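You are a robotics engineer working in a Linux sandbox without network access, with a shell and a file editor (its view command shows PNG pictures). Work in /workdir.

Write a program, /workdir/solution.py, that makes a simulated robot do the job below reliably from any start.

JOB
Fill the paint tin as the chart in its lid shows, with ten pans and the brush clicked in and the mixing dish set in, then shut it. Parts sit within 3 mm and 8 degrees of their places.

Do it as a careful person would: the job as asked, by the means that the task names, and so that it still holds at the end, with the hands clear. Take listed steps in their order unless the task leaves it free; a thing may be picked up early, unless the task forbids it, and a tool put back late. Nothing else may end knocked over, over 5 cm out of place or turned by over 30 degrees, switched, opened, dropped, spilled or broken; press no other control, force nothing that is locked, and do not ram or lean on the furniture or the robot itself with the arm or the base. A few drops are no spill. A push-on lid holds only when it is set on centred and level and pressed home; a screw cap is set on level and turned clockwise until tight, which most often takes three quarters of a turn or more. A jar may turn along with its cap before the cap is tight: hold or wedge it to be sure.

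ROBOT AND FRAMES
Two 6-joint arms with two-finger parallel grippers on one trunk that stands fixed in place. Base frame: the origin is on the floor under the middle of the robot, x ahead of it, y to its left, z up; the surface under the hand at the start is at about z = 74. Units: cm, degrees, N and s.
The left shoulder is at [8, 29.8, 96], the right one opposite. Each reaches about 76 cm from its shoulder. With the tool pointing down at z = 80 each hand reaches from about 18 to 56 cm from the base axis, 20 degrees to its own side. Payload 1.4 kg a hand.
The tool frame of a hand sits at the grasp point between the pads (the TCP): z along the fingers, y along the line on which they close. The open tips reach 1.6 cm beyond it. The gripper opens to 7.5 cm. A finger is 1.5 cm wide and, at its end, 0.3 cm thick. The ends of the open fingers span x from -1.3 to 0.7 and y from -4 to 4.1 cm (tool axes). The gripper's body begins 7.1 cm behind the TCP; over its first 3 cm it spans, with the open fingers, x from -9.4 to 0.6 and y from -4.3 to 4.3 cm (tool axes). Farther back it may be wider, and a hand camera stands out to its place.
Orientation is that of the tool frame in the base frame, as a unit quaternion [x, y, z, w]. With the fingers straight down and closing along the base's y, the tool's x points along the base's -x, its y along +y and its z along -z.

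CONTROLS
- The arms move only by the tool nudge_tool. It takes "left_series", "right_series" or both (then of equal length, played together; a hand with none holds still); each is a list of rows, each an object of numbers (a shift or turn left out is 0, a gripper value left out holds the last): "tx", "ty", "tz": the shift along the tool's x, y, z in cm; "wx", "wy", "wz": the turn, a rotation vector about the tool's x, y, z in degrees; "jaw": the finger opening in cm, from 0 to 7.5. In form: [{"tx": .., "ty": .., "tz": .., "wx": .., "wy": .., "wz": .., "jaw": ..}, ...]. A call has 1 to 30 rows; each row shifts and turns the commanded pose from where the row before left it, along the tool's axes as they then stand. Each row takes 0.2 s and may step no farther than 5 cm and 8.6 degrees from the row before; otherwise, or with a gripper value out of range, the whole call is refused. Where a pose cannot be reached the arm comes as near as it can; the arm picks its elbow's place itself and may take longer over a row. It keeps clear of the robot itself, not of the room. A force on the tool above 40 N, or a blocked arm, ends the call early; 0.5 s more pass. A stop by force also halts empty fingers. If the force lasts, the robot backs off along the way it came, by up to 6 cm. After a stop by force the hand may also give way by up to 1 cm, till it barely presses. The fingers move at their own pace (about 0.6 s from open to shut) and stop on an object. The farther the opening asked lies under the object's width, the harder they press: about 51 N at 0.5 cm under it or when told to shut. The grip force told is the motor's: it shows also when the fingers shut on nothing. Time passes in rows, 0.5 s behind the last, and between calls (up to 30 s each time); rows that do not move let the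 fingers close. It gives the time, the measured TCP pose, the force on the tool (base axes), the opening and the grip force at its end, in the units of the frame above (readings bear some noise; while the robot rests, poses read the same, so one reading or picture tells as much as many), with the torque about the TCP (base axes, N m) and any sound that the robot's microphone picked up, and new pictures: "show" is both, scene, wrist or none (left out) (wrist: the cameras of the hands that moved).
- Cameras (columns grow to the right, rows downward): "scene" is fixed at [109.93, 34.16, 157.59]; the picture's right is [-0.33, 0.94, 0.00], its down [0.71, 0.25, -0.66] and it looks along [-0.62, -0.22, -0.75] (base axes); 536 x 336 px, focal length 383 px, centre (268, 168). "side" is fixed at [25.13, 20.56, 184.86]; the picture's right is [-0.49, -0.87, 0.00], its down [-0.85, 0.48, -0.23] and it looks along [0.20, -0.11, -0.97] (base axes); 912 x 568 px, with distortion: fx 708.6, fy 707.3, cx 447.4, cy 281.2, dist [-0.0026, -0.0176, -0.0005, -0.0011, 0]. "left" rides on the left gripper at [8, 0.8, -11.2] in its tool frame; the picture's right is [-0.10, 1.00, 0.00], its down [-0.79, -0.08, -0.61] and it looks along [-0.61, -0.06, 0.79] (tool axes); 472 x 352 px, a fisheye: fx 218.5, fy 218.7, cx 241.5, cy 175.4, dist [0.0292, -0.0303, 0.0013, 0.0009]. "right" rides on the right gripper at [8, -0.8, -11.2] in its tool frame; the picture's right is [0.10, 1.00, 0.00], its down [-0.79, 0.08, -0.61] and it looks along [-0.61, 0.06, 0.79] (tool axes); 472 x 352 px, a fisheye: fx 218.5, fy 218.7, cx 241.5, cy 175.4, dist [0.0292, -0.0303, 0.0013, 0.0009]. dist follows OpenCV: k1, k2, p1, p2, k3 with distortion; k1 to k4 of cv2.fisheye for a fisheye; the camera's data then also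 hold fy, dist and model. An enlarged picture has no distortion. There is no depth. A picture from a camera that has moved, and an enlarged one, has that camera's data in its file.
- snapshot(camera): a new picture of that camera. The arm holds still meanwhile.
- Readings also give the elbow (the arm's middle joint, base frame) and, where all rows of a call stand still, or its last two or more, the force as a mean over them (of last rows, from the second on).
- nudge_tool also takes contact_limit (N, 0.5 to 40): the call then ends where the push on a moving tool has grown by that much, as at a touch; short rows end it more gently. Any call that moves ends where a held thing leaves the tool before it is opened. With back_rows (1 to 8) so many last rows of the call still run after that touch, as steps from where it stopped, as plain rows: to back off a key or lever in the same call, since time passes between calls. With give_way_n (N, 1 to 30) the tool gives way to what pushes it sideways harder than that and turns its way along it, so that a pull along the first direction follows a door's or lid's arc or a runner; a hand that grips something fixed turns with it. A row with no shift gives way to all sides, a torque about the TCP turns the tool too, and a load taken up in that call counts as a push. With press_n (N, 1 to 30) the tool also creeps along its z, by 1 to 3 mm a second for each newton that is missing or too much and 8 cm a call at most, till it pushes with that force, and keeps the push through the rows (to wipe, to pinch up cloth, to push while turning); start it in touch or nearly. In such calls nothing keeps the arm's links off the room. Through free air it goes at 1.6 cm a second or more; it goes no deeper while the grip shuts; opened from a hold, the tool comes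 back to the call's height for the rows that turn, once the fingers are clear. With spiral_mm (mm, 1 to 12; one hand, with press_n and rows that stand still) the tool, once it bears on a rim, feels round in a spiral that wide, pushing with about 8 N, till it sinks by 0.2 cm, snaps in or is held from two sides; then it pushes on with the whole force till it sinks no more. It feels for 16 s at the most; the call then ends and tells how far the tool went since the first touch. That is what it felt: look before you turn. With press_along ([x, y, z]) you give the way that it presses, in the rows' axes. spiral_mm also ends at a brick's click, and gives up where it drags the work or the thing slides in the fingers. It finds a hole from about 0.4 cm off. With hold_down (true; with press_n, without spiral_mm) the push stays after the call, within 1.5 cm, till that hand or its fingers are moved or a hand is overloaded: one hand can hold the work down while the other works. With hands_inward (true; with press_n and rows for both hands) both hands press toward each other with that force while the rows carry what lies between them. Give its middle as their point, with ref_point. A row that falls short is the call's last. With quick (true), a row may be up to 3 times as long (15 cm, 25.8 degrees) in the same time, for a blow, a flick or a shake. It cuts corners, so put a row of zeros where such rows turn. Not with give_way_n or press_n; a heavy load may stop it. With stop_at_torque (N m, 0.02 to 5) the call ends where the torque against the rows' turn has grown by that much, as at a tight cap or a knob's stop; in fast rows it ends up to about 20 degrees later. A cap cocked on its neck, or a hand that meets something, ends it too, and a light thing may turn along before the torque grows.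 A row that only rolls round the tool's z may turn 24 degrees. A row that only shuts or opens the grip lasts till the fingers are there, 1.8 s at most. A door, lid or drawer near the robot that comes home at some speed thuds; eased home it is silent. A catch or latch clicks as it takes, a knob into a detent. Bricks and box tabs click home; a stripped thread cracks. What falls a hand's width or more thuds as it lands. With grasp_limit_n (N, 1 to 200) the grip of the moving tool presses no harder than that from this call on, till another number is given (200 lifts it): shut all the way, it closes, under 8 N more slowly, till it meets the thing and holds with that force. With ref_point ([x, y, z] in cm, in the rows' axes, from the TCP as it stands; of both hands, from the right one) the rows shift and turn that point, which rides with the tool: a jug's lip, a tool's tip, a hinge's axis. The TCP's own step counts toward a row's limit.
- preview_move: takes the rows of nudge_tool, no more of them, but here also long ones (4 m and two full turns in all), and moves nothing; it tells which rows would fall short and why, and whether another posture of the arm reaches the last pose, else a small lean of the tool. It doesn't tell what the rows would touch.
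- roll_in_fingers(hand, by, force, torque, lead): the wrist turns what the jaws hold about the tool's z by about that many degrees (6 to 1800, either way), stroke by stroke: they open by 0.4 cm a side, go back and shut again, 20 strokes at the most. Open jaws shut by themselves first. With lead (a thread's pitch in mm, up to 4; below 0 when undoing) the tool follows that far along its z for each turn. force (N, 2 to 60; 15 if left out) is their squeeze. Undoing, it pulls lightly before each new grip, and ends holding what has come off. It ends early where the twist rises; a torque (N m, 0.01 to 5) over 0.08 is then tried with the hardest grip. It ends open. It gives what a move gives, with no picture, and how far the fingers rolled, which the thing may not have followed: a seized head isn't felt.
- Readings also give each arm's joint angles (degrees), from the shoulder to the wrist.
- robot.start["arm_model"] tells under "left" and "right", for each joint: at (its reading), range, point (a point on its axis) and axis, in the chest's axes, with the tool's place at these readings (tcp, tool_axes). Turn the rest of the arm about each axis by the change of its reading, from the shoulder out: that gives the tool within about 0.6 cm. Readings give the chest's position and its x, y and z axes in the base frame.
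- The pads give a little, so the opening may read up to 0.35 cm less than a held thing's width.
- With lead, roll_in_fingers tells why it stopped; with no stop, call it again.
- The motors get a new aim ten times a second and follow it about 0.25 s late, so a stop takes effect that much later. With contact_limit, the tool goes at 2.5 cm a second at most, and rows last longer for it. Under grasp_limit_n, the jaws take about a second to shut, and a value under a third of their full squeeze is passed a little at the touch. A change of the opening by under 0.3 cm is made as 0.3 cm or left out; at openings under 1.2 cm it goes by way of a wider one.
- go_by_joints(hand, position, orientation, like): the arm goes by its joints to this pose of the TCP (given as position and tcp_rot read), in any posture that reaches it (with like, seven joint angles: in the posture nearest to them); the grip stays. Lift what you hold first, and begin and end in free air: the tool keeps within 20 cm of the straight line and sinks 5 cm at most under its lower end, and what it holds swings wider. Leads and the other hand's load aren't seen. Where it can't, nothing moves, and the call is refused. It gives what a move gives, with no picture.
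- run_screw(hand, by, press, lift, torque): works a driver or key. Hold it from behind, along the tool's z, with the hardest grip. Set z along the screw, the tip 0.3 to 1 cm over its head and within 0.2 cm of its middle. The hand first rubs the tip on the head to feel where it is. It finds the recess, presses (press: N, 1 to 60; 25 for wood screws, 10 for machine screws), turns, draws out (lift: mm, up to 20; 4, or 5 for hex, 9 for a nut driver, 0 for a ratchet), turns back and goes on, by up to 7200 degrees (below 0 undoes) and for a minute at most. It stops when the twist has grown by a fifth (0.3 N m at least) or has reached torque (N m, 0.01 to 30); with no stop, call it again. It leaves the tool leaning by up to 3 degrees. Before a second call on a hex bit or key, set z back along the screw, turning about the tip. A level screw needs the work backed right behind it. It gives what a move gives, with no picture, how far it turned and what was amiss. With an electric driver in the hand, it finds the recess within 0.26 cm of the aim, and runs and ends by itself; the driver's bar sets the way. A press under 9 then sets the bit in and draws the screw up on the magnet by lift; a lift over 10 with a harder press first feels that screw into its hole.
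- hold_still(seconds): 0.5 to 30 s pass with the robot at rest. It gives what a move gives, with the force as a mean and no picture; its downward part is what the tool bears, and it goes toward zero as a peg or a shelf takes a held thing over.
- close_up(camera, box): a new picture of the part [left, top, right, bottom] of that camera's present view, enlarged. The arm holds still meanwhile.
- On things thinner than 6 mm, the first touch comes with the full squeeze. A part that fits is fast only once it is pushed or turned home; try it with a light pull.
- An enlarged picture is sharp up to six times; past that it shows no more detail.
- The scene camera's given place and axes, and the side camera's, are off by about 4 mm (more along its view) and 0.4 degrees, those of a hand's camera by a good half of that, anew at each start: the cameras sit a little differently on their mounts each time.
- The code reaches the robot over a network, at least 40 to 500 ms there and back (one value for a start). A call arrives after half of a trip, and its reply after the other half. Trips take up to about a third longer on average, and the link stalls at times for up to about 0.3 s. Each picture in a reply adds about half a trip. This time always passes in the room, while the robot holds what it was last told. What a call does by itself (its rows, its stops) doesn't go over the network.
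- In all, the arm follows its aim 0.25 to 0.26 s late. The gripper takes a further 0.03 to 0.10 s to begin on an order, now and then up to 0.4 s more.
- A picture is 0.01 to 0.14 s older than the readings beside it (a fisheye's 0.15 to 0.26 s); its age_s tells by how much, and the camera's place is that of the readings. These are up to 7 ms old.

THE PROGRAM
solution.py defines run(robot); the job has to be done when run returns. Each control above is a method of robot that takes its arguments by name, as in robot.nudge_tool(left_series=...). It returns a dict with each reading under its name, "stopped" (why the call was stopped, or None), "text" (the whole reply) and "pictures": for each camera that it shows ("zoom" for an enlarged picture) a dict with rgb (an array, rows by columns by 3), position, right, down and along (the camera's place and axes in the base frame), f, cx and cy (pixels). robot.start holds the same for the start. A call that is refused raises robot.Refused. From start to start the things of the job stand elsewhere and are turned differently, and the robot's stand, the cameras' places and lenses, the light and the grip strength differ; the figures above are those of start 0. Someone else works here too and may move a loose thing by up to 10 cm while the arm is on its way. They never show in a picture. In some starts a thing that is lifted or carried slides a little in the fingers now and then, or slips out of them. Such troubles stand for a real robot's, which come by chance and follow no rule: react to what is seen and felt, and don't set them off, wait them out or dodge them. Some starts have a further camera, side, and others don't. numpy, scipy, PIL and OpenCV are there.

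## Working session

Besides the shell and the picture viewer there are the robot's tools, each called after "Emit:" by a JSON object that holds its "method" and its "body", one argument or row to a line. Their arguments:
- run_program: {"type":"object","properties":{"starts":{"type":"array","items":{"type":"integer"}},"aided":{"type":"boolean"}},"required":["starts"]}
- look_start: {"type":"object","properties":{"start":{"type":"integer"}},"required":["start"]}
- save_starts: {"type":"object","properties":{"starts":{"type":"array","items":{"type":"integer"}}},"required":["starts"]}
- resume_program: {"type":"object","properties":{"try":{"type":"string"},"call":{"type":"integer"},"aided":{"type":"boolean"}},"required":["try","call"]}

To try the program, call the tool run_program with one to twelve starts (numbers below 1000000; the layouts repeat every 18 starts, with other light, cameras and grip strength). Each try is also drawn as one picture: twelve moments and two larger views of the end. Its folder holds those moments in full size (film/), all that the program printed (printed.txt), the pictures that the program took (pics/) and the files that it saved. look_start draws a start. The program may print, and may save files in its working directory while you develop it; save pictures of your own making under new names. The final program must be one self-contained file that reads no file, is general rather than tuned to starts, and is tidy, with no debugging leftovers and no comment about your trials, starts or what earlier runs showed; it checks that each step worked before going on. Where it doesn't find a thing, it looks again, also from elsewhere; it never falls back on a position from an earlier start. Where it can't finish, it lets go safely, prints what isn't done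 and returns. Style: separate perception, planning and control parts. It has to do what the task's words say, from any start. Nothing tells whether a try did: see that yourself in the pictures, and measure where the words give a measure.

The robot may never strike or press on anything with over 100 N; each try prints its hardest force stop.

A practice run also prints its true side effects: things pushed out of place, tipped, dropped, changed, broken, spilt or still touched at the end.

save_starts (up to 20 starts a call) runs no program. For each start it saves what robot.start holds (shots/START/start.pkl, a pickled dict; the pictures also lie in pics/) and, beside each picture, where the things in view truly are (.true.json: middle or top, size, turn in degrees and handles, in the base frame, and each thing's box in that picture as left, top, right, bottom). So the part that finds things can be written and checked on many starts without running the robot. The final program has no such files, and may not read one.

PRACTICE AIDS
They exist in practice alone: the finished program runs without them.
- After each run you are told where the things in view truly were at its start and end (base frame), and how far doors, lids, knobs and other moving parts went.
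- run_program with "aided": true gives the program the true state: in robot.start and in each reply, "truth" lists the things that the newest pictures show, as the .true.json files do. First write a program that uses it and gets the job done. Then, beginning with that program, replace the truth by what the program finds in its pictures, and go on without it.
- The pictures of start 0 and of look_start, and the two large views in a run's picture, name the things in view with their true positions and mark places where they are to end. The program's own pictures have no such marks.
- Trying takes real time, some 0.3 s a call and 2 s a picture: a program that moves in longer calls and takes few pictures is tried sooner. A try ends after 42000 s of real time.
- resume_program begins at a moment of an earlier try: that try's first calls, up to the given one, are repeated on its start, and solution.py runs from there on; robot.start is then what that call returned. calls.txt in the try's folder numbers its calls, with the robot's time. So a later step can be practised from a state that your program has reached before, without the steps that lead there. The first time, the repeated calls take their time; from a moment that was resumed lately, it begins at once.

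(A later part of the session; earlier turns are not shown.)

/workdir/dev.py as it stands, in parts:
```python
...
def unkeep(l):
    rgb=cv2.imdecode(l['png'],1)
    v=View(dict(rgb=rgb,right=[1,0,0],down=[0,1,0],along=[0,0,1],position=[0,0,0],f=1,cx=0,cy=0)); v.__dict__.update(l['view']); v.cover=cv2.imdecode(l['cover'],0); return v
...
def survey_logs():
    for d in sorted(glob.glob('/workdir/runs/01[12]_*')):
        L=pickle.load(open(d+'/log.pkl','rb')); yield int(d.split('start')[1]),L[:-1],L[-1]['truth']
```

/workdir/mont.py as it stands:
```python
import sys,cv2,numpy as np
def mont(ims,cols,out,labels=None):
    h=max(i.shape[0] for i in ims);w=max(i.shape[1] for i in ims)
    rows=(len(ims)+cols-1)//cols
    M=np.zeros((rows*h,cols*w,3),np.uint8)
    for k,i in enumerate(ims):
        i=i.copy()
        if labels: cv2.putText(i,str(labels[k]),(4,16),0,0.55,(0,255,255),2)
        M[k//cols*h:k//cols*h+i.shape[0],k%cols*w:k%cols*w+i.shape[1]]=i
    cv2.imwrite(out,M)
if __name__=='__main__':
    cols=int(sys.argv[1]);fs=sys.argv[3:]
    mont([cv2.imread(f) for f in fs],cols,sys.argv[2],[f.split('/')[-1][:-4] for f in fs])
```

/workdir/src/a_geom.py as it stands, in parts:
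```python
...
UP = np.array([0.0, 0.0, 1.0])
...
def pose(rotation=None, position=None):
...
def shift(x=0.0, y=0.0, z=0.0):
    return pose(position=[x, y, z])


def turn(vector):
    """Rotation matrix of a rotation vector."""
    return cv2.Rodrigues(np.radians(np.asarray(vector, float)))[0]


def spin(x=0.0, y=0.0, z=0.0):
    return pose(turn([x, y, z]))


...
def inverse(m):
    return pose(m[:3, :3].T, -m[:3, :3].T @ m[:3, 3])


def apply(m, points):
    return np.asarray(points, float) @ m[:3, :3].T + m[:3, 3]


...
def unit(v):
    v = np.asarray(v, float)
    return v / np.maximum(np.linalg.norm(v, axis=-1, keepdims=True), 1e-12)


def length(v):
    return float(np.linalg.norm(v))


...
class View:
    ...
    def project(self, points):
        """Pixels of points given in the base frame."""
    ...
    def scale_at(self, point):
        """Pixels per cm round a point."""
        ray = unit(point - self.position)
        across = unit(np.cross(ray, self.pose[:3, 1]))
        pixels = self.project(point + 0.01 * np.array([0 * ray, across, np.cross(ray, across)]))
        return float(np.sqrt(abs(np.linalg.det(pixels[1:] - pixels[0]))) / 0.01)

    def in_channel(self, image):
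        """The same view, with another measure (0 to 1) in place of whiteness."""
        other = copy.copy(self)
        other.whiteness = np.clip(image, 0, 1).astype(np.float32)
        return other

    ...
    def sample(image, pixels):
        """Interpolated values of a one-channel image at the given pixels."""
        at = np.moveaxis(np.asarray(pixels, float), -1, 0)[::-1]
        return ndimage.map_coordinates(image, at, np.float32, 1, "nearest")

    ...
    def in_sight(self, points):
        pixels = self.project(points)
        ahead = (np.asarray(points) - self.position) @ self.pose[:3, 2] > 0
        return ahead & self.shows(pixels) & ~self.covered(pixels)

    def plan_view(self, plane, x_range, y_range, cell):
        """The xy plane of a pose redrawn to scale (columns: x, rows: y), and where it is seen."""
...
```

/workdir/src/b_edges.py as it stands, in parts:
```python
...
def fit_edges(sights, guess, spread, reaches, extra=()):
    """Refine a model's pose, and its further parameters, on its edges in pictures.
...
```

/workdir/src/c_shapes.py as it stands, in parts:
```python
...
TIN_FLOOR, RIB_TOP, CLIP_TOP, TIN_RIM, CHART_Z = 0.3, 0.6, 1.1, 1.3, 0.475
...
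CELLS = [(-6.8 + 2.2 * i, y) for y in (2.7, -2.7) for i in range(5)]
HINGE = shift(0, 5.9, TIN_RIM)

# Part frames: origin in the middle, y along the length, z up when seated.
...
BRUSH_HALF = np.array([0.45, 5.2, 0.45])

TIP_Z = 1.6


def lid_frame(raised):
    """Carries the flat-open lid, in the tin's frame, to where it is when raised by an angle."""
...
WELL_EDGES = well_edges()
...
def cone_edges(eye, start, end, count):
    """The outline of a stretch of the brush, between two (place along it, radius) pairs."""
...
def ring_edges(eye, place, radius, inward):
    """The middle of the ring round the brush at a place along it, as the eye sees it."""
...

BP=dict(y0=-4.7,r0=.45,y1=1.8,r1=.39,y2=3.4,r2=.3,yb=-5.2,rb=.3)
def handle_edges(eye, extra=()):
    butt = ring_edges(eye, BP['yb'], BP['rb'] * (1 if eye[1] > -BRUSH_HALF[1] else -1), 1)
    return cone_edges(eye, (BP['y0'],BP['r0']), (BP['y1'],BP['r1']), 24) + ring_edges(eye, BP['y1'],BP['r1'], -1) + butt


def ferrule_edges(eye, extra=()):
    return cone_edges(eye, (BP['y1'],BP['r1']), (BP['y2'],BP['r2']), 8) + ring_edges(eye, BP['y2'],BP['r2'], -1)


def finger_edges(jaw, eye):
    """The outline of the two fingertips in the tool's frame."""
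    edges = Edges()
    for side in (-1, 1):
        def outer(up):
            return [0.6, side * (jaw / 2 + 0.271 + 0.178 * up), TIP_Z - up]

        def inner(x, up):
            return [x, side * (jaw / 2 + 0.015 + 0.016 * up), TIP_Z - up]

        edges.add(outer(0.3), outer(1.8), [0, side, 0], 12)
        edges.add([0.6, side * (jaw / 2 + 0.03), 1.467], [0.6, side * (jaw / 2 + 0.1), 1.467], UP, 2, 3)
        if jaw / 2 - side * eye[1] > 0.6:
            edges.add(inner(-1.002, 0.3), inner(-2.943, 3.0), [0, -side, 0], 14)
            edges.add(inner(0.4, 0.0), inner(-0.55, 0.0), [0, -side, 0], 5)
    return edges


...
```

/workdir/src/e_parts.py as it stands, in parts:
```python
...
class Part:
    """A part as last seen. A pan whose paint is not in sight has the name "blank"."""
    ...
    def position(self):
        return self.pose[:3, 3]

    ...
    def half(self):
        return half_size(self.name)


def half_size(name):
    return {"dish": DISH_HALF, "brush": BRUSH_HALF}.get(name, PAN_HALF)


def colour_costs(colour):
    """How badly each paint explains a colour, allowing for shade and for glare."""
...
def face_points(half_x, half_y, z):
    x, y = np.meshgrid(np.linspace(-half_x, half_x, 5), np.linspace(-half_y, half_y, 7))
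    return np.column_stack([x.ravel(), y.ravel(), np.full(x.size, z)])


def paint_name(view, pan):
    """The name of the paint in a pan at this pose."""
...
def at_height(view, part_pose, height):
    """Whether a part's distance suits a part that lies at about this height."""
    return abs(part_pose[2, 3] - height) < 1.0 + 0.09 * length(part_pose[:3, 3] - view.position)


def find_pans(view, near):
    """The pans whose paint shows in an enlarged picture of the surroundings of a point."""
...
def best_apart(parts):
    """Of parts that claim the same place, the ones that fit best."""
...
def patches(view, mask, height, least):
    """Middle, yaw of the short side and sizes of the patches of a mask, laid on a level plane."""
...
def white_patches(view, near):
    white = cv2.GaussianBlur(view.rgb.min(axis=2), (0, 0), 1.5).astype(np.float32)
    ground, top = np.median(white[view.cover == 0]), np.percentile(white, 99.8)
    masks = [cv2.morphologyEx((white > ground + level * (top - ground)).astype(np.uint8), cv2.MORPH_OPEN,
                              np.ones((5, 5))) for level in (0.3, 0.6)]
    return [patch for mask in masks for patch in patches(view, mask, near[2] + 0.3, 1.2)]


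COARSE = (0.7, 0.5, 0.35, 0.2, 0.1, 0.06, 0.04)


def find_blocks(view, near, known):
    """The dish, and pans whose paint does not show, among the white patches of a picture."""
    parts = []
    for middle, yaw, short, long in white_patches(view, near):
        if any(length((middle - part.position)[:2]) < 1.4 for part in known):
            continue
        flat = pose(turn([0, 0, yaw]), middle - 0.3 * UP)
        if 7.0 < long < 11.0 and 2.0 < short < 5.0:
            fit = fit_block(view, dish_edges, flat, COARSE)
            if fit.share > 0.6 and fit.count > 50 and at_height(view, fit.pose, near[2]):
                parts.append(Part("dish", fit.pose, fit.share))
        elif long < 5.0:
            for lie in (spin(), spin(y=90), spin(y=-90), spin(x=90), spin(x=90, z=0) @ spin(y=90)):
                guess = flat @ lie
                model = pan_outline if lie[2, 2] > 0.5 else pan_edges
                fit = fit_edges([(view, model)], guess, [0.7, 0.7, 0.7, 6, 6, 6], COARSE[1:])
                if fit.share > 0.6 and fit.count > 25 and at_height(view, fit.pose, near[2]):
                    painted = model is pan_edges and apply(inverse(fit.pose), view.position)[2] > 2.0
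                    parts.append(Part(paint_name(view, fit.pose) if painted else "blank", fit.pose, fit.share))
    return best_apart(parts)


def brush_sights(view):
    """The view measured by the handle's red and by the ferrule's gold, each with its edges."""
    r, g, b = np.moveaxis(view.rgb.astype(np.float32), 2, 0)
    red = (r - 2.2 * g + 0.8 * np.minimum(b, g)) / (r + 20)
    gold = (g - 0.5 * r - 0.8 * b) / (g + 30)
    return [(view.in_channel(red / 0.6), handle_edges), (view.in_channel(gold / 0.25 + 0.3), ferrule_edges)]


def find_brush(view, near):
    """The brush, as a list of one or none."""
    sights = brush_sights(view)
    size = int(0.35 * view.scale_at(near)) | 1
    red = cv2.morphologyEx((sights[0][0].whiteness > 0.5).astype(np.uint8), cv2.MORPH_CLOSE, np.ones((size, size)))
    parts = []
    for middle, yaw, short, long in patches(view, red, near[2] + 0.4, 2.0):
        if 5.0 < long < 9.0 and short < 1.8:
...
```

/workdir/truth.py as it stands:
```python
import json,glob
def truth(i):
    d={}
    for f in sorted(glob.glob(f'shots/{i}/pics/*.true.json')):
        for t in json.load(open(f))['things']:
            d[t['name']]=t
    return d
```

```bash
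cd /workdir; awk '/^def run/,0' runs/010_start9/solution.py; tail -c 2200 runs/010_start9/printed.txt; python3 -c "
from dev import *
for s in range(18):
    T=truth(s); t=T['paint tin']
    print(s,'tin',t['centre'],t['yaw'],t['tilt'],'| dish',T['mixing dish']['centre'][:2],T['mixing dish']['yaw'],T['mixing dish']['tilt'],'| brush',T['pocket brush']['centre'],T['pocket brush']['yaw'],T['pocket brush']['tilt'],'|',[(k.split()[0],t['centre'],t['tilt']) for k,t in T.items() if 'pan' in k and (t['tilt'] or abs(t['centre'][2]-75.3)>.05)])
"
```

```text
def run(robot):
    a=Hand(robot,'left')
    tr={t['name']:t for t in robot.start['truth']}
    t=tr['paint tin']; tin=pose(turn([0,0,t['yaw']]),np.array(t['centre'])-[0,0,.6])
    a.glide(pose(hand_turn(0,10),[30,30,84]),jaw=3.4,rest=1); a.calibrate()
    t=tr['red paint pan']; P=pose(turn([0,0,t['yaw']+180]),t['centre'])
    G=pose(hand_turn(0,10),[0,0,0.05])@shift(z=-1.6)
    a.glide(shift(z=5)@P@G,jaw=4.8,rest=1)
    def see(P,half):
        v=a.zoom(P[:3,3],half); fs=find_pans(v,P[:3,3],3)
        f=min(fs,key=lambda f:length(f.pose[:3,3]-P[:3,3])); Q=f.pose
        if Q[:3,0]@P[:3,0]<0: Q=Q@spin(z=180)
        return Q,f
    P,f=see(P,4.5); print('pan',P[:3,3],f.share)
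    lag=np.zeros(6)
    for k in range(12):
        dq=land(a,P@G,2,lag)
        if k==0: P,f=see(P,3)
        e=step_between(P,a.tool@inverse(G)); print('land',dq,'err',e)
        if k>6 and abs(e[2])<.12 and abs(e[0])<.2 and abs(e[1])<.5: break
        lag-=dq/(k+1)
    P,f=see(P,3)
    a.play([a.command],jaw=0)
    H=inverse(a.tool)@P; H[1,3]=0
    a.glide(shift(z=6)@a.command,rest=1)
    def held(white):
        v=a.zoom((a.tool@H)[:3,3],2.6); v.cover[:]=0
        f=fit_edges([v],lambda eye,_:held_pan_edges(eye,white),a.tool@H,[.2,.1,.2,1.5,3,1.5],(.15,.1,.06,.04,.03))
        print('  held',step_between(a.tool@H,f.pose),round(f.share,2)); return inverse(a.tool)@f.pose
    H=held(False); print('H',step_between(inverse(G),H))
    cell=shift(*CELLS[2],TIN_FLOOR+.5)
    if (tin@cell)[:3,0]@np.array([1,-.7,0])<0: cell=cell@spin(z=180)
    a.glide(shift(z=4)@tin@cell@inverse(H),rest=1)
    v=a.look(); g=search_tin(v,tin,3,(-6,-3,0,3,6),.2); f=fit_tin([v],g); tin=f.pose; print('tin',f.share,f.count,f.doubt(cell[:3,3]),tin[:3,3])
    def measure(tag,zoom=False):
        nonlocal tin,H
        v=a.look(); cover_solid(v,apply(a.tool@H,box_corners(PAN_HALF)),.1)
        f=fit_tin([v],tin); tin=f.pose
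        if zoom: held(True)
        print(tag,'rel',step_between(tin@cell,a.tool@H),'tin',round(f.share,2),tin[:3,3],'F',a.force,tail(a.reply))
    lag=np.zeros(6)
    for k in range(8):
        dq=land(a,tin@cell@shift(z=.8)@inverse(H),2,lag); lag-=dq/(k+1); print(dq,step_between(tin@cell,a.tool@H))
        if k in(0,7): measure('hover',True)
    for off in ([0,0],[0,0],[.15,0],[-.15,0],[0,.15],[0,-.15],[.25,0],[0,.25],[-.25,0]):
        dq=land(a,tin@cell@shift(*off,-.3)@inverse(H),3,lag); print(off,dq); measure('in')
    dq=land(a,tin@cell@shift(.2,.2,0)@inverse(H),2.5,lag); measure('in')
    a.play([a.command]*3,press_n=20,spiral_mm=4); measure('spiral',True)
    a.play([a.command]*10,press_n=30); measure('press',True)
    a.play([a.command],jaw=3.6); a.resync(); a.command=a.tool.copy(); a.glide(shift(z=6)@a.command,step=1.5); a.look()
0.49  0.21 -0.33  0.1   0.02] [-0.02  0.25  1.12  0.58 -0.22  0.17]
[-0.02 -0.34  0.45 -0.35 -0.03  0.1 ] [-0.    0.02  0.89  0.17 -0.14  0.13]
[ 0.18 -0.1  -0.28 -0.09 -0.07  0.15] [ 0.27  0.12  1.01  0.35 -0.31 -0.01]
[ 0.01  0.53 -0.36  0.23 -0.12 -0.14] [ 0.   -0.09  0.52 -0.37  0.1  -0.17]
  held [-0.05 -0.   -0.   -0.16  2.44 -0.25] 0.98
hover rel [-0.05 -0.1   0.51 -0.44  0.04 -0.16] tin 1.0 [53.17  8.27 75.47] F [-3.7  1.8  1.7] []
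[0, 0] [ 0.16 -0.4  -0.21  0.59  0.06  0.24]
in rel [-0.06  0.05  0.16  0.09  0.01  0.11] tin 1.0 [53.1   8.16 75.4 ] F [-5.   1.2  5.3] []
[0, 0] [ 0.11 -0.54 -0.06  0.08 -0.03  0.07]
in rel [-0.04  0.04  0.17  0.29 -0.29 -0.21] tin 1.0 [53.18  8.   75.42] F [-0.4 -0.7  4.7] []
[0.15, 0] [ 0.18 -0.71 -0.18  0.08 -0.05  0.09]
in rel [ 0.42  0.22  0.4   0.65 -0.47  0.02] tin 0.99 [53.2   8.01 75.43] F [-1.   0.5  5.2] []
[-0.15, 0] [ 0.03 -0.79  0.07 -0.12  0.09  0.07]
in rel [-0.04  0.31  0.35  0.74 -0.48  0.19] tin 1.0 [53.19  8.01 75.41] F [-0.5 -0.4  6. ] []
[0, 0.15] [-0.06 -0.52 -0.08  0.36 -0.24 -0.02]
in rel [-0.03  0.04  0.14  0.04 -0.38 -0.36] tin 1.0 [53.37  8.01 75.44] F [-3.2  0.4  3.8] []
[0, -0.15] [-0.14 -0.39  0.02  0.51 -0.23 -0.21]
in rel [-0.05  0.01  0.03 -0.3  -0.06  0.26] tin 1.0 [53.21  8.11 75.41] F [-7.6  3.6  3. ] ['heard: snap']
[0.25, 0] [ 0.11 -0.71  0.46  0.74 -0.4   0.51]
in rel [-0.05  0.02  0.03 -0.8   0.    0.17] tin 0.99 [52.79  7.85 75.43] F [-2.3  0.1  3.4] []
[0, 0.25] [ 0.19 -0.4   0.01  1.1  -0.41  0.3 ]
in rel [-0.05  0.02  0.03 -0.93 -0.03  0.18] tin 0.99 [52.57  7.77 75.41] F [-5.8  1.6  3. ] []
[-0.25, 0] [-0.16 -0.38 -0.16  1.19 -0.58  0.29]
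in rel [-0.05  0.02  0.03 -0.97 -0.13  0.12] tin 1.0 [52.25  8.17 75.42] F [-1.2 -2.1  3.9] []
in rel [-0.05  0.01  0.03 -0.5  -0.24  0.21] tin 1.0 [52.32  7.93 75.46] F [-1.8  0.4  2.7] []
  held [-0.06 -0.    0.04 -0.06  3.15 -0.26] 0.98
spiral rel [-0.05  0.02  0.01 -0.85 -0.93  0.25] tin 1.0 [52.36  7.91 75.28] F [-5.2  1.6 11.3] ['the left tool went since the first touch: [0.07, 0.0, -0.02]']
  held [-0.05  0.    0.06  0.46  2.61 -0.26] 1.0
press rel [-0.06  0.02 -0.   -1.63 -0.37  0.38] tin 1.0 [52.37  7.75 75.  ] F [-12.2   6.6  23.8] []
0 tin [43.9, 14.4, 75.4] 58.0 0 | dish [66.7, 15.8] 33.0 0 | brush [64.2, 45.2, 75.8] -90.0 0 | []
1 tin [31.2, 26.7, 75.4] 45.0 0 | dish [15.8, 64.7] 59.0 0 | brush [25.2, 64.5, 75.8] -46.0 0 | []
2 tin [44.2, 6.5, 75.4] 2.0 0 | dish [56.0, 47.8] -77.0 0 | brush [64.2, 40.2, 75.8] -90.0 0 | [('pink', [35.4, -10.7, 74.5], 0), ('purple', [39.6, 38.0, 74.9], 17)]
3 tin [41.1, 19.2, 75.4] -133.0 0 | dish [57.8, 46.3] -148.0 0 | brush [64.2, 50.2, 75.8] -90.0 0 | [('pink', [40.7, -8.1, 75.2], 30)]
4 tin [51.7, 12.9, 75.4] -170.0 0 | dish [62.6, 27.9] -6.0 0 | brush [63.1, 42.1, 75.8] -90.0 0 | []
5 tin [39.6, 10.4, 75.4] -171.0 0 | dish [56.0, 48.1] 96.0 0 | brush [63.7, 39.8, 75.8] -91.0 0 | []
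6 tin [41.7, 12.4, 75.4] 14.0 0 | dish [48.9, 41.6] 166.0 0 | brush [64.2, 40.2, 75.8] -90.0 0 | [('pink', [40.3, -11.6, 75.0], 24)]
7 tin [44.6, 6.8, 75.4] 87.0 0 | dish [47.6, 36.9] 76.0 0 | brush [64.2, 40.2, 75.8] -90.0 0 | [('black', [40.2, 39.1, 74.9], 38)]
8 tin [47.2, 9.3, 75.6] 94.0 5 | dish [71.5, 24.3] 48.0 0 | brush [69.2, 35.2, 75.8] -90.0 0 | [('green', [44.8, 35.9, 74.9], 90)]
9 tin [52.9, 8.9, 75.4] 91.0 0 | dish [39.7, 35.2] 6.0 0 | brush [62.7, 41.8, 75.8] -89.0 0 | []
10 tin [43.0, 14.1, 75.6] 91.0 4 | dish [42.7, 27.3] 112.0 0 | brush [64.2, 45.2, 75.8] -90.0 0 | []
11 tin [39.3, -6.7, 75.3] -5.0 4 | dish [55.2, 42.6] -125.0 0 | brush [64.2, 35.2, 75.8] -90.0 0 | [('green', [40.5, 26.7, 75.1], 29)]
12 tin [44.2, 9.9, 75.4] 94.0 0 | dish [54.0, 27.9] -92.0 0 | brush [62.9, 44.7, 75.8] -89.0 0 | [('yellow', [38.4, 37.8, 74.9], 35)]
13 tin [47.7, 9.2, 75.4] 93.0 0 | dish [66.7, 27.6] 25.0 0 | brush [64.0, 40.9, 75.8] -91.0 0 | [('yellow', [40.3, 34.4, 75.1], 26)]
14 tin [50.7, 9.1, 75.4] 112.0 0 | dish [64.3, 20.3] 19.0 0 | brush [63.8, 40.4, 75.8] -91.0 0 | []
15 tin [48.5, 7.0, 75.4] -90.0 0 | dish [47.9, 28.5] -20.0 0 | brush [64.2, 40.2, 75.8] -90.0 0 | [('pink', [37.7, 1.1, 74.5], 0)]
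16 tin [48.5, 2.0, 75.4] -90.0 0 | dish [47.5, 24.7] 3.0 0 | brush [64.2, 35.2, 75.8] -90.0 0 | [('purple', [40.7, 20.6, 75.2], 28)]
17 tin [48.5, 12.0, 75.4] -90.0 0 | dish [64.7, 25.2] -72.0 0 | brush [64.2, 45.2, 75.8] -90.0 0 | [('red', [40.0, 41.4, 75.0], 19)]
```

```bash
cd /workdir; cat t14.py | head -30; python3 -c "
from dev import *
for s,L,tr in survey_logs():
    print(s,[(l['tag'],l.get('name','')) for l in L if l['tag']!='zoom'],len(L)); 
    for l in L:
        if l['tag']=='survey': print(unkeep(l).position,unkeep(l).pose[:3,2])
    print(list(tr)); break
"
```

```text
from calib import *
I=pickle.load(open('v/items.pkl','rb'))
def mk(d):
    v=View.__new__(View); v.__dict__.update(d); return v
items=[]
for d,T,s in I['dish']:
    v=mk(d); top=apply(T,[0,0,.55]); G=pose(turn([0,0,heading(T[:3,1])-90]),top-[0,0,.55])
    f=fit_edges([(v,dish_edges)],G,[1,1,1,5,5,8],(.3,.2,.15,.1)); items.append([v,f.pose]); 
calibrate(items,dish_edges,DP,['well','pitch','inset','drop'],(.2,.15,.1,.06,.05,.04))
calibrate(items,dish_edges,DP,['well','pitch','inset','drop','rt','wz'],(.05,.04,.04))
ims=[]
def crop(v,T,im,half,S=2):
    c=(v.project(T[:3,3])*S).astype(int); r=int(half*v.scale_at(T[:3,3])*S)
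    im=cv2.copyMakeBorder(im,r,r,r,r,0); return cv2.resize(im[c[1]:c[1]+2*r,c[0]:c[0]+2*r],(500,500),interpolation=cv2.INTER_AREA)
for v,T in items:
    f=fit_edges([(v,dish_edges)],T,[1,1,1,5,5,8],(.06,.04)); print(round(f.share,2),f.count,T[2,3].round(2),round(angle_between(T[:3,2],UP),1),end=' | ')
    ims.append(crop(v,T,drawfit(v,dish_edges,f,rad=10),5)[:,:,::-1])
mont(ims[:6],3,'v/m.png')
18 [('survey', ''), ('survey', ''), ('survey', ''), ('survey', ''), ('survey', '')] 20
[ 34.816  37.683 109.479] [ 0.62   0.078 -0.781]
[ 31.072  13.238 109.235] [ 0.498 -0.385 -0.777]
[ 18.358  58.182 108.928] [ 0.391  0.493 -0.777]
[ 33.811 -16.531 108.875] [ 0.528  0.337 -0.779]
[ 35.886 -39.571 108.815] [ 0.626 -0.099 -0.774]
['paint tin', 'mixing dish', 'yellow paint pan', 'orange paint pan', 'red paint pan', 'pink paint pan', 'purple paint pan', 'blue paint pan', 'teal paint pan', 'green paint pan', 'brown paint pan', 'black paint pan', 'pocket brush', 'paint tin lid', 'white paint pan', 'grey paint pan', 'brush rest', 'grey work mat']
```

```bash
cd /workdir; python3 - <<'EOF'
import re
s=open('src/c_shapes.py').read()
a=s.index("BP=dict("); b=s.index("def finger_edges")
s=s[:a]+'''def handle_edges(eye, extra=()):
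    butt = ring_edges(eye, -BRUSH_HALF[1], 0.25 if eye[1] > -BRUSH_HALF[1] else -0.25, 1)
    return cone_edges(eye, (-4.8, 0.45), (1.86, 0.45), 24) + ring_edges(eye, 1.86, 0.45, -1) + butt


def ferrule_edges(eye, extra=()):
    return cone_edges(eye, (1.86, 0.45), (3.47, 0.3), 8) + ring_edges(eye, 3.47, 0.3, -1)


'''+s[b:]
s=s.replace('''TIP_Z = 1.6
''','''TIP_Z = 1.6
TABLE_Z = 74.0
LYING_Z = TABLE_Z + 1.2
''')
s=s.replace('''HINGE = shift(0, 5.9, TIN_RIM)
''','''DISH_SEAT = shift(5.8, 0, TIN_FLOOR + 0.55)
BRUSH_SEAT = shift(-2.4, 0, TIN_FLOOR + 0.45) @ spin(z=-90)
HINGE = shift(0, 5.9, TIN_RIM)
''')
open('src/c_shapes.py','w').write(s)

s=open('src/e_parts.py').read()
a=s.index("COARSE = ")
s=s[:a]+'''COARSE = (0.7, 0.5, 0.35, 0.2, 0.1, 0.06, 0.04)


def dish_sights(view, dish):
    """The view for the dish's border, and with its light tones spread out for the wells."""
    top = np.percentile(view.sample(view.whiteness, view.project(apply(dish, face_points(1.3, 4.0, 0.55)))), 85)
    light = view.in_channel((view.whiteness / max(top, 0.05) - 0.55) / 0.5)
    return [(view, dish_edges), (light, lambda eye, _: WELL_EDGES)]


def fit_dish(view, guess, spread=(1, 1, 1, 5, 5, 10), reaches=COARSE):
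    border = fit_edges([(view, dish_edges)], guess, spread, reaches[:-2])
    return fit_edges(dish_sights(view, border.pose), border.pose, spread, (0.2, 0.12, 0.08, 0.05))


def find_dish(view, near):
    """The dish, as a list of one or none."""
    fits = [fit_dish(view, pose(turn([0, 0, yaw]), middle - 0.3 * UP))
            for middle, yaw, short, long in white_patches(view, near) if 7.0 < long < 11.0 and 2.0 < short < 5.5]
    return best_apart([Part("dish", fit.pose, fit.share) for fit in fits
                       if fit.share > 0.6 and fit.count > 90 and at_height(view, fit.pose, near[2])])[:1]


LIES = [spin(x=180), spin(y=90), spin(y=-90), spin(x=90), spin(x=-90)]


def find_toppled(view, near, known):
    """Pans that lie on a side or face down, among the white patches of a picture."""
    parts = []
    for middle, yaw, short, long in white_patches(view, near):
        if long > 5.0 or any(part.distance(middle) < 0.7 for part in known):
            continue
        for lie, angle in itertools.product(LIES, (0, 90)):
            guess = pose(turn([0, 0, yaw + angle]), middle - 0.3 * UP) @ lie
            facing = unit(apply(inverse(guess), view.position))[2] > 0.2
            fit = fit_edges([(view, pan_edges if facing else pan_outline)], guess,
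                            [0.7, 0.7, 0.7, 6, 6, 6], COARSE[1:])
            if fit.share > 0.7 and fit.count > 25 and at_height(view, fit.pose, near[2]):
                parts.append(Part(paint_name(view, fit.pose) if facing else "blank", fit.pose, fit.share))
    return best_apart(parts)


def brush_sights(view):
    """The view measured by the handle's red and by the ferrule's gold, each with its edges."""
    r, g, b = np.moveaxis(view.rgb.astype(np.float32), 2, 0)
    red = (r - 2.2 * g + 0.8 * np.minimum(b, g)) / (r + 20)
    gold = (g - 0.5 * r - 0.8 * b) / (g + 30)
    return [(view.in_channel(red / 0.6), handle_edges), (view.in_channel(gold / 0.25 + 0.3), ferrule_edges)]


def shows_ferrule(sights, brush):
    """Whether the handle's red gives way to gold where this pose of the brush has its ferrule."""
    (red, _), (gold, _) = sights
    points = apply(brush, np.outer(np.linspace(2.1, 3.2, 8), [0, 1, 0]))
    pixels = red.project(points)
    return (red.in_sight(points).mean() > 0.7 and np.median(red.sample(red.whiteness, pixels)) < 0.4
            and np.median(gold.sample(gold.whiteness, pixels)) > 0.45)


def find_brush(view, near):
    """The brush, as a list of one or none."""
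    sights = brush_sights(view)
    size = int(0.35 * view.scale_at(near)) | 1
    red = cv2.morphologyEx((sights[0][0].whiteness > 0.5).astype(np.uint8), cv2.MORPH_CLOSE, np.ones((size, size)))
    parts = []
    for middle, yaw, short, long in patches(view, red, near[2] + 0.4, 2.0):
        if 5.0 < long < 9.0 and short < 1.8:
            for flip in (0, 180):
                guess = pose(turn([0, 0, yaw + flip]), middle) @ shift(y=1.7)
                fit = fit_edges(sights, guess, [1, 1, 1, 4, 0.01, 8], COARSE[1:])
                if fit.share > 0.55 and shows_ferrule(sights, fit.pose):
                    parts.append(Part("brush", fit.pose, fit.share))
    return sorted(parts, key=lambda part: -part.share)[:1]


def find_parts(view, near):
    """All the parts in an enlarged picture of the surroundings of a point."""
    parts = find_dish(view, near) + find_brush(view, near)
    parts += [pan for pan in find_pans(view, near) if all(part.distance(pan.position) > 0.3 for part in parts)]
    return parts + find_toppled(view, near, parts)


def find_spots(view):
    """Places on the table where something small stands out from its ground, the plainest first."""
    cell, span = 0.3, 45.0
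    plane = shift(*view.position[:2], LYING_Z)
    image, seen = view.plan_view(plane, (-span, span), (-span, span), cell)
    lab = cv2.cvtColor(image, cv2.COLOR_RGB2LAB)
    ground = cv2.medianBlur(lab, 27).astype(np.float32)
    change = lab - ground
    change[..., 0] *= np.where(change[..., 0] > 0, 0.6, 0.3)
    strength = cv2.GaussianBlur(np.linalg.norm(change, axis=2), (0, 0), 1.5)
    strength *= cv2.erode(seen.astype(np.uint8), np.ones((5, 5))) / (1 + (ground[..., 0] / 170) ** 4)
    peaks = (strength == cv2.dilate(strength, np.ones((13, 13)))) & (strength > 7.0)
    rows, columns = np.nonzero(peaks)
    order = np.argsort(-strength[peaks])
    places = np.column_stack([columns * cell - span, rows * cell - span, 0 * rows])[order]
    return list(zip(apply(plane, places), strength[peaks][order]))


def is_bare(view, place, radius):
    """Whether a picture shows one even colour all round a place."""
    image, seen = view.plan_view(pose(position=place), (-radius, radius), (-radius, radius), 0.2)
    image = cv2.medianBlur(image, 5).astype(np.float32)
    colour = np.median(image[seen], 0) if seen.mean() > 0.8 else np.inf
    return bool(np.abs(image[seen] - colour).max(initial=0) < 14 + 0.15 * np.mean(colour) < np.inf)
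'''
s=s.replace('''        return half_size(self.name)

''','''        return half_size(self.name)

    def distance(self, points):
        """How far points are from the part's box."""
        outside = np.abs(apply(inverse(self.pose), points)) - self.half
        return np.linalg.norm(np.maximum(outside, 0.0), axis=-1)

''',1)
open('src/e_parts.py','w').write(s)
EOF
python3 t12.py
cat > t20.py <<'EOF'
from dev import *
ranks=[]
for s,L,tr in survey_logs():
    T={k:np.array(t['centre']) for k,t in tr.items() if ('pan' in k or 'dish' in k or 'pocket' in k)}
    best={k:0 for k in T}; false=[]
    t=tr['paint tin']; tin=pose(turn([0,0,t['yaw']]),t['centre'])
    for l in L:
        if l['tag']!='survey': continue
        v=unkeep(l)
        for p,st in find_spots(v):
            k=min(T,key=lambda k:length((T[k]-p)[:2])); q=apply(inverse(tin),p)
            if length((T[k]-p)[:2])<(3.5 if 'pan' in k else 6): best[k]=max(best[k],st)
            elif not(abs(q[0])<11 and -8<q[1]<20) and p[0]>8 and min(length(p[:2]-[6,30]),length(p[:2]-[6,-30]))<70: false.append(st)
    print(s,[(k.split()[0],round(b)) for k,b in sorted(best.items(),key=lambda kv:kv[1])[:4]],'false >10/15/20/30',[int((np.array(false)>x).sum()) for x in(10,15,20,30)])
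EOF
python3 t20.py
```

```text
53.39861989021301 [(22, 'dish'), (29, 'grey'), (34, 'grey')] 
WRONG [(18, 'blank', np.float64(1.0), [74.0, 39.3, 75.5], 'brush'), (19, 'blank', np.float64(0.81), [17.4, 63.8, 76.1], 'dish'), (19, 'blank', np.float64(0.73), [17.8, 63.7, 75.6], 'dish'), (21, 'red', np.float64(0.56), [57.4, 20.4, 79.5], 'red'), (22, 'blank', np.float64(0.76), [63.3, 25.0, 75.7], 'dish'), (22, 'blank', np.float64(0.87), [55.6, 15.0, 75.0], 'red'), (22, 'blank', np.float64(0.8), [57.8, 15.1, 75.1], 'red'), (24, 'blank', np.float64(0.79), [55.6, 27.5, 75.6], 'grey'), (25, 'orange', np.float64(0.8), [59.3, 8.8, 70.1], 'orange'), (25, 'blank', np.float64(0.88), [54.4, 30.6, 75.8], 'grey'), (26, 'blank', np.float64(0.87), [78.2, -0.4, 75.5], 'orange'), (28, 'blank', np.float64(0.71), [48.1, 14.4, 75.5], 'purple'), (28, 'blank', np.float64(0.84), [42.0, 6.2, 75.2], 'blue'), (28, 'blank', np.float64(0.72), [42.0, 6.2, 75.3], 'blue'), (29, 'blank', np.float64(0.82), [56.4, 22.9, 74.5], 'grey'), (31, 'blank', np.float64(0.98), [56.6, 31.7, 74.8], 'grey'), (31, 'blank', np.float64(0.74), [74.4, 35.1, 75.3], 'dish'), (33, 'blank', np.float64(0.94), [74.2, 36.7, 75.4], 'brush'), (33, 'blank', np.float64(0.88), [74.6, 41.7, 76.0], 'brush'), (34, 'blank', np.float64(0.83), [57.8, 23.1, 74.8], 'grey'), (35, 'blank', np.float64(0.92), [40.2, -3.5, 75.3], 'pink')]
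pan 243 
 [[-1.673 -1.541 -2.034 -5.893 -3.05   0.642]
 [-1.287 -0.988 -0.951 -3.083  0.527  0.744]
 [-0.057  0.134 -0.021  0.23   2.304  0.957]
 [ 1.763  2.22   0.874  3.462  8.132  1.   ]
 [ 2.696  2.817  1.995 32.283 27.073  1.   ]]
brush 26 
 [[-1.613 -1.548 -0.64  -8.843  0.007  0.607]
 [-1.241 -0.562 -0.228 -7.78   0.108  0.608]
 [-0.541  0.597  0.623 -3.294  3.895  0.64 ]
 [ 2.128  1.254  1.508  0.921  7.176  0.72 ]
 [ 3.841  2.971  1.693  3.837  7.8    0.946]]
dish 20 
 [[-1.495 -1.606 -0.582 -4.981  0.358  0.836]
 [-1.132 -0.425 -0.378 -2.545  0.456  0.839]
 [-0.242  0.201  0.036 -1.46   1.759  0.963]
 [ 0.877  1.146  0.381  2.118  3.029  1.   ]
 [ 1.034  1.727  0.571  2.954  3.435  1.   ]]
blank 28 
 [[ -1.665  -1.509  -2.22   -1.899 162.661   0.717]
 [ -0.826  -1.388  -1.447  -1.443 164.689   0.756]
 [  0.011  -0.279  -0.222   0.376 177.888   0.933]
 [  0.711   1.771   0.5     4.31  179.276   0.983]
 [  1.685   2.232   0.553   4.724 179.483   1.   ]]
18 [('black', 18), ('grey', 23), ('brown', 27), ('teal', 31)] false >10/15/20/30 [61, 36, 12, 4]
19 [('red', 0), ('purple', 0), ('green', 0), ('black', 15)] false >10/15/20/30 [88, 60, 28, 14]
20 [('black', 19), ('grey', 22), ('brown', 31), ('teal', 31)] false >10/15/20/30 [62, 38, 20, 6]
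21 [('black', 19), ('grey', 24), ('brown', 30), ('teal', 30)] false >10/15/20/30 [75, 38, 13, 4]
22 [('black', 16), ('grey', 22), ('teal', 29), ('pocket', 35)] false >10/15/20/30 [68, 42, 16, 8]
23 [('black', 17), ('grey', 23), ('brown', 26), ('teal', 29)] false >10/15/20/30 [72, 52, 27, 14]
24 [('black', 18), ('grey', 23), ('teal', 30), ('brown', 30)] false >10/15/20/30 [75, 37, 17, 5]
25 [('grey', 22), ('black', 23), ('brown', 25), ('teal', 29)] false >10/15/20/30 [66, 32, 17, 8]
26 [('black', 12), ('grey', 21), ('pocket', 30), ('brown', 30)] false >10/15/20/30 [65, 42, 18, 8]
28 [('black', 9), ('grey', 23), ('brown', 29), ('teal', 31)] false >10/15/20/30 [94, 49, 25, 9]
29 [('black', 14), ('grey', 21), ('brown', 31), ('teal', 32)] false >10/15/20/30 [58, 36, 13, 5]
30 [('black', 14), ('grey', 23), ('brown', 28), ('teal', 33)] false >10/15/20/30 [67, 42, 17, 5]
31 [('black', 14), ('grey', 23), ('brown', 27), ('teal', 30)] false >10/15/20/30 [76, 50, 26, 12]
33 [('black', 19), ('grey', 23), ('teal', 30), ('pink', 40)] false >10/15/20/30 [64, 36, 11, 5]
34 [('grey', 23), ('brown', 29), ('teal', 30), ('pocket', 39)] false >10/15/20/30 [66, 24, 15, 5]
35 [('black', 18), ('grey', 24), ('brown', 30), ('teal', 32)] false >10/15/20/30 [73, 38, 16, 5]
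```

```bash
cd /workdir; python3 - <<'EOF'
s=open('src/e_parts.py').read()
s=s.replace('''    strength = cv2.GaussianBlur(np.linalg.norm(change, axis=2), (0, 0), 1.5)
    strength *= cv2.erode(seen.astype(np.uint8), np.ones((5, 5))) / (1 + (ground[..., 0] / 170) ** 4)
    peaks = (strength == cv2.dilate(strength, np.ones((13, 13)))) & (strength > 7.0)
''','''    strength = cv2.GaussianBlur(np.linalg.norm(change, axis=2), (0, 0), 1.5)
    grain = cv2.medianBlur(np.minimum(10 * strength, 255).astype(np.uint8), 35) / 10
    strength *= cv2.erode(seen.astype(np.uint8), np.ones((5, 5))) / (1.5 + grain)
    peaks = (strength == cv2.dilate(strength, np.ones((13, 13)))) & (strength > 1.5)
''')
open('src/e_parts.py','w').write(s)
EOF
sed -i 's/round(b))/round(b,1))/; s/for x in(10,15,20,30)/for x in(2,3,4,5)/; s/>10\/15\/20\/30/>2,3,4,5/' t20.py; python3 t20.py | sed 's/np.float32//g'
```

```text
18 [('black', (6.4)), ('grey', (7.6)), ('pocket', (7.7)), ('brown', (8.4))] false >2,3,4,5 [98, 35, 19, 14]
19 [('red', 0), ('purple', 0), ('green', 0), ('black', (3.4))] false >2,3,4,5 [116, 55, 30, 21]
20 [('pink', (6.1)), ('black', (6.4)), ('purple', (8.3)), ('green', (9.1))] false >2,3,4,5 [109, 45, 25, 17]
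21 [('black', (5.5)), ('grey', (9.0)), ('pink', (9.5)), ('brown', (11.6))] false >2,3,4,5 [110, 36, 17, 12]
22 [('black', (3.1)), ('grey', (7.9)), ('brown', (8.1)), ('blue', (8.6))] false >2,3,4,5 [120, 41, 24, 16]
23 [('black', (2.6)), ('blue', (6.6)), ('mixing', (7.2)), ('grey', (8.4))] false >2,3,4,5 [115, 54, 31, 24]
24 [('black', (4.9)), ('red', (7.0)), ('grey', (8.0)), ('pink', (8.6))] false >2,3,4,5 [101, 40, 20, 13]
25 [('black', (3.8)), ('pocket', (9.7)), ('grey', (9.8)), ('brown', (9.9))] false >2,3,4,5 [114, 42, 25, 17]
26 [('black', (3.5)), ('pocket', (3.9)), ('grey', (7.8)), ('green', (7.8))] false >2,3,4,5 [102, 40, 21, 13]
28 [('black', (3.5)), ('mixing', (7.3)), ('grey', (8.6)), ('green', (8.7))] false >2,3,4,5 [122, 51, 26, 20]
29 [('black', (4.9)), ('green', (6.4)), ('pocket', (7.8)), ('grey', (8.4))] false >2,3,4,5 [107, 44, 23, 14]
30 [('black', (3.2)), ('brown', (6.9)), ('yellow', (7.1)), ('blue', (8.0))] false >2,3,4,5 [104, 47, 26, 13]
31 [('black', (4.9)), ('grey', (9.3)), ('yellow', (9.7)), ('mixing', (10.0))] false >2,3,4,5 [123, 56, 34, 28]
33 [('pink', (5.3)), ('black', (6.1)), ('green', (6.2)), ('grey', (7.3))] false >2,3,4,5 [103, 30, 15, 11]
34 [('black', (2.5)), ('red', (6.8)), ('purple', (9.2)), ('pocket', (9.3))] false >2,3,4,5 [119, 48, 25, 17]
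35 [('black', (6.0)), ('brown', (7.0)), ('mixing', (7.2)), ('red', (7.2))] false >2,3,4,5 [96, 34, 17, 14]
```

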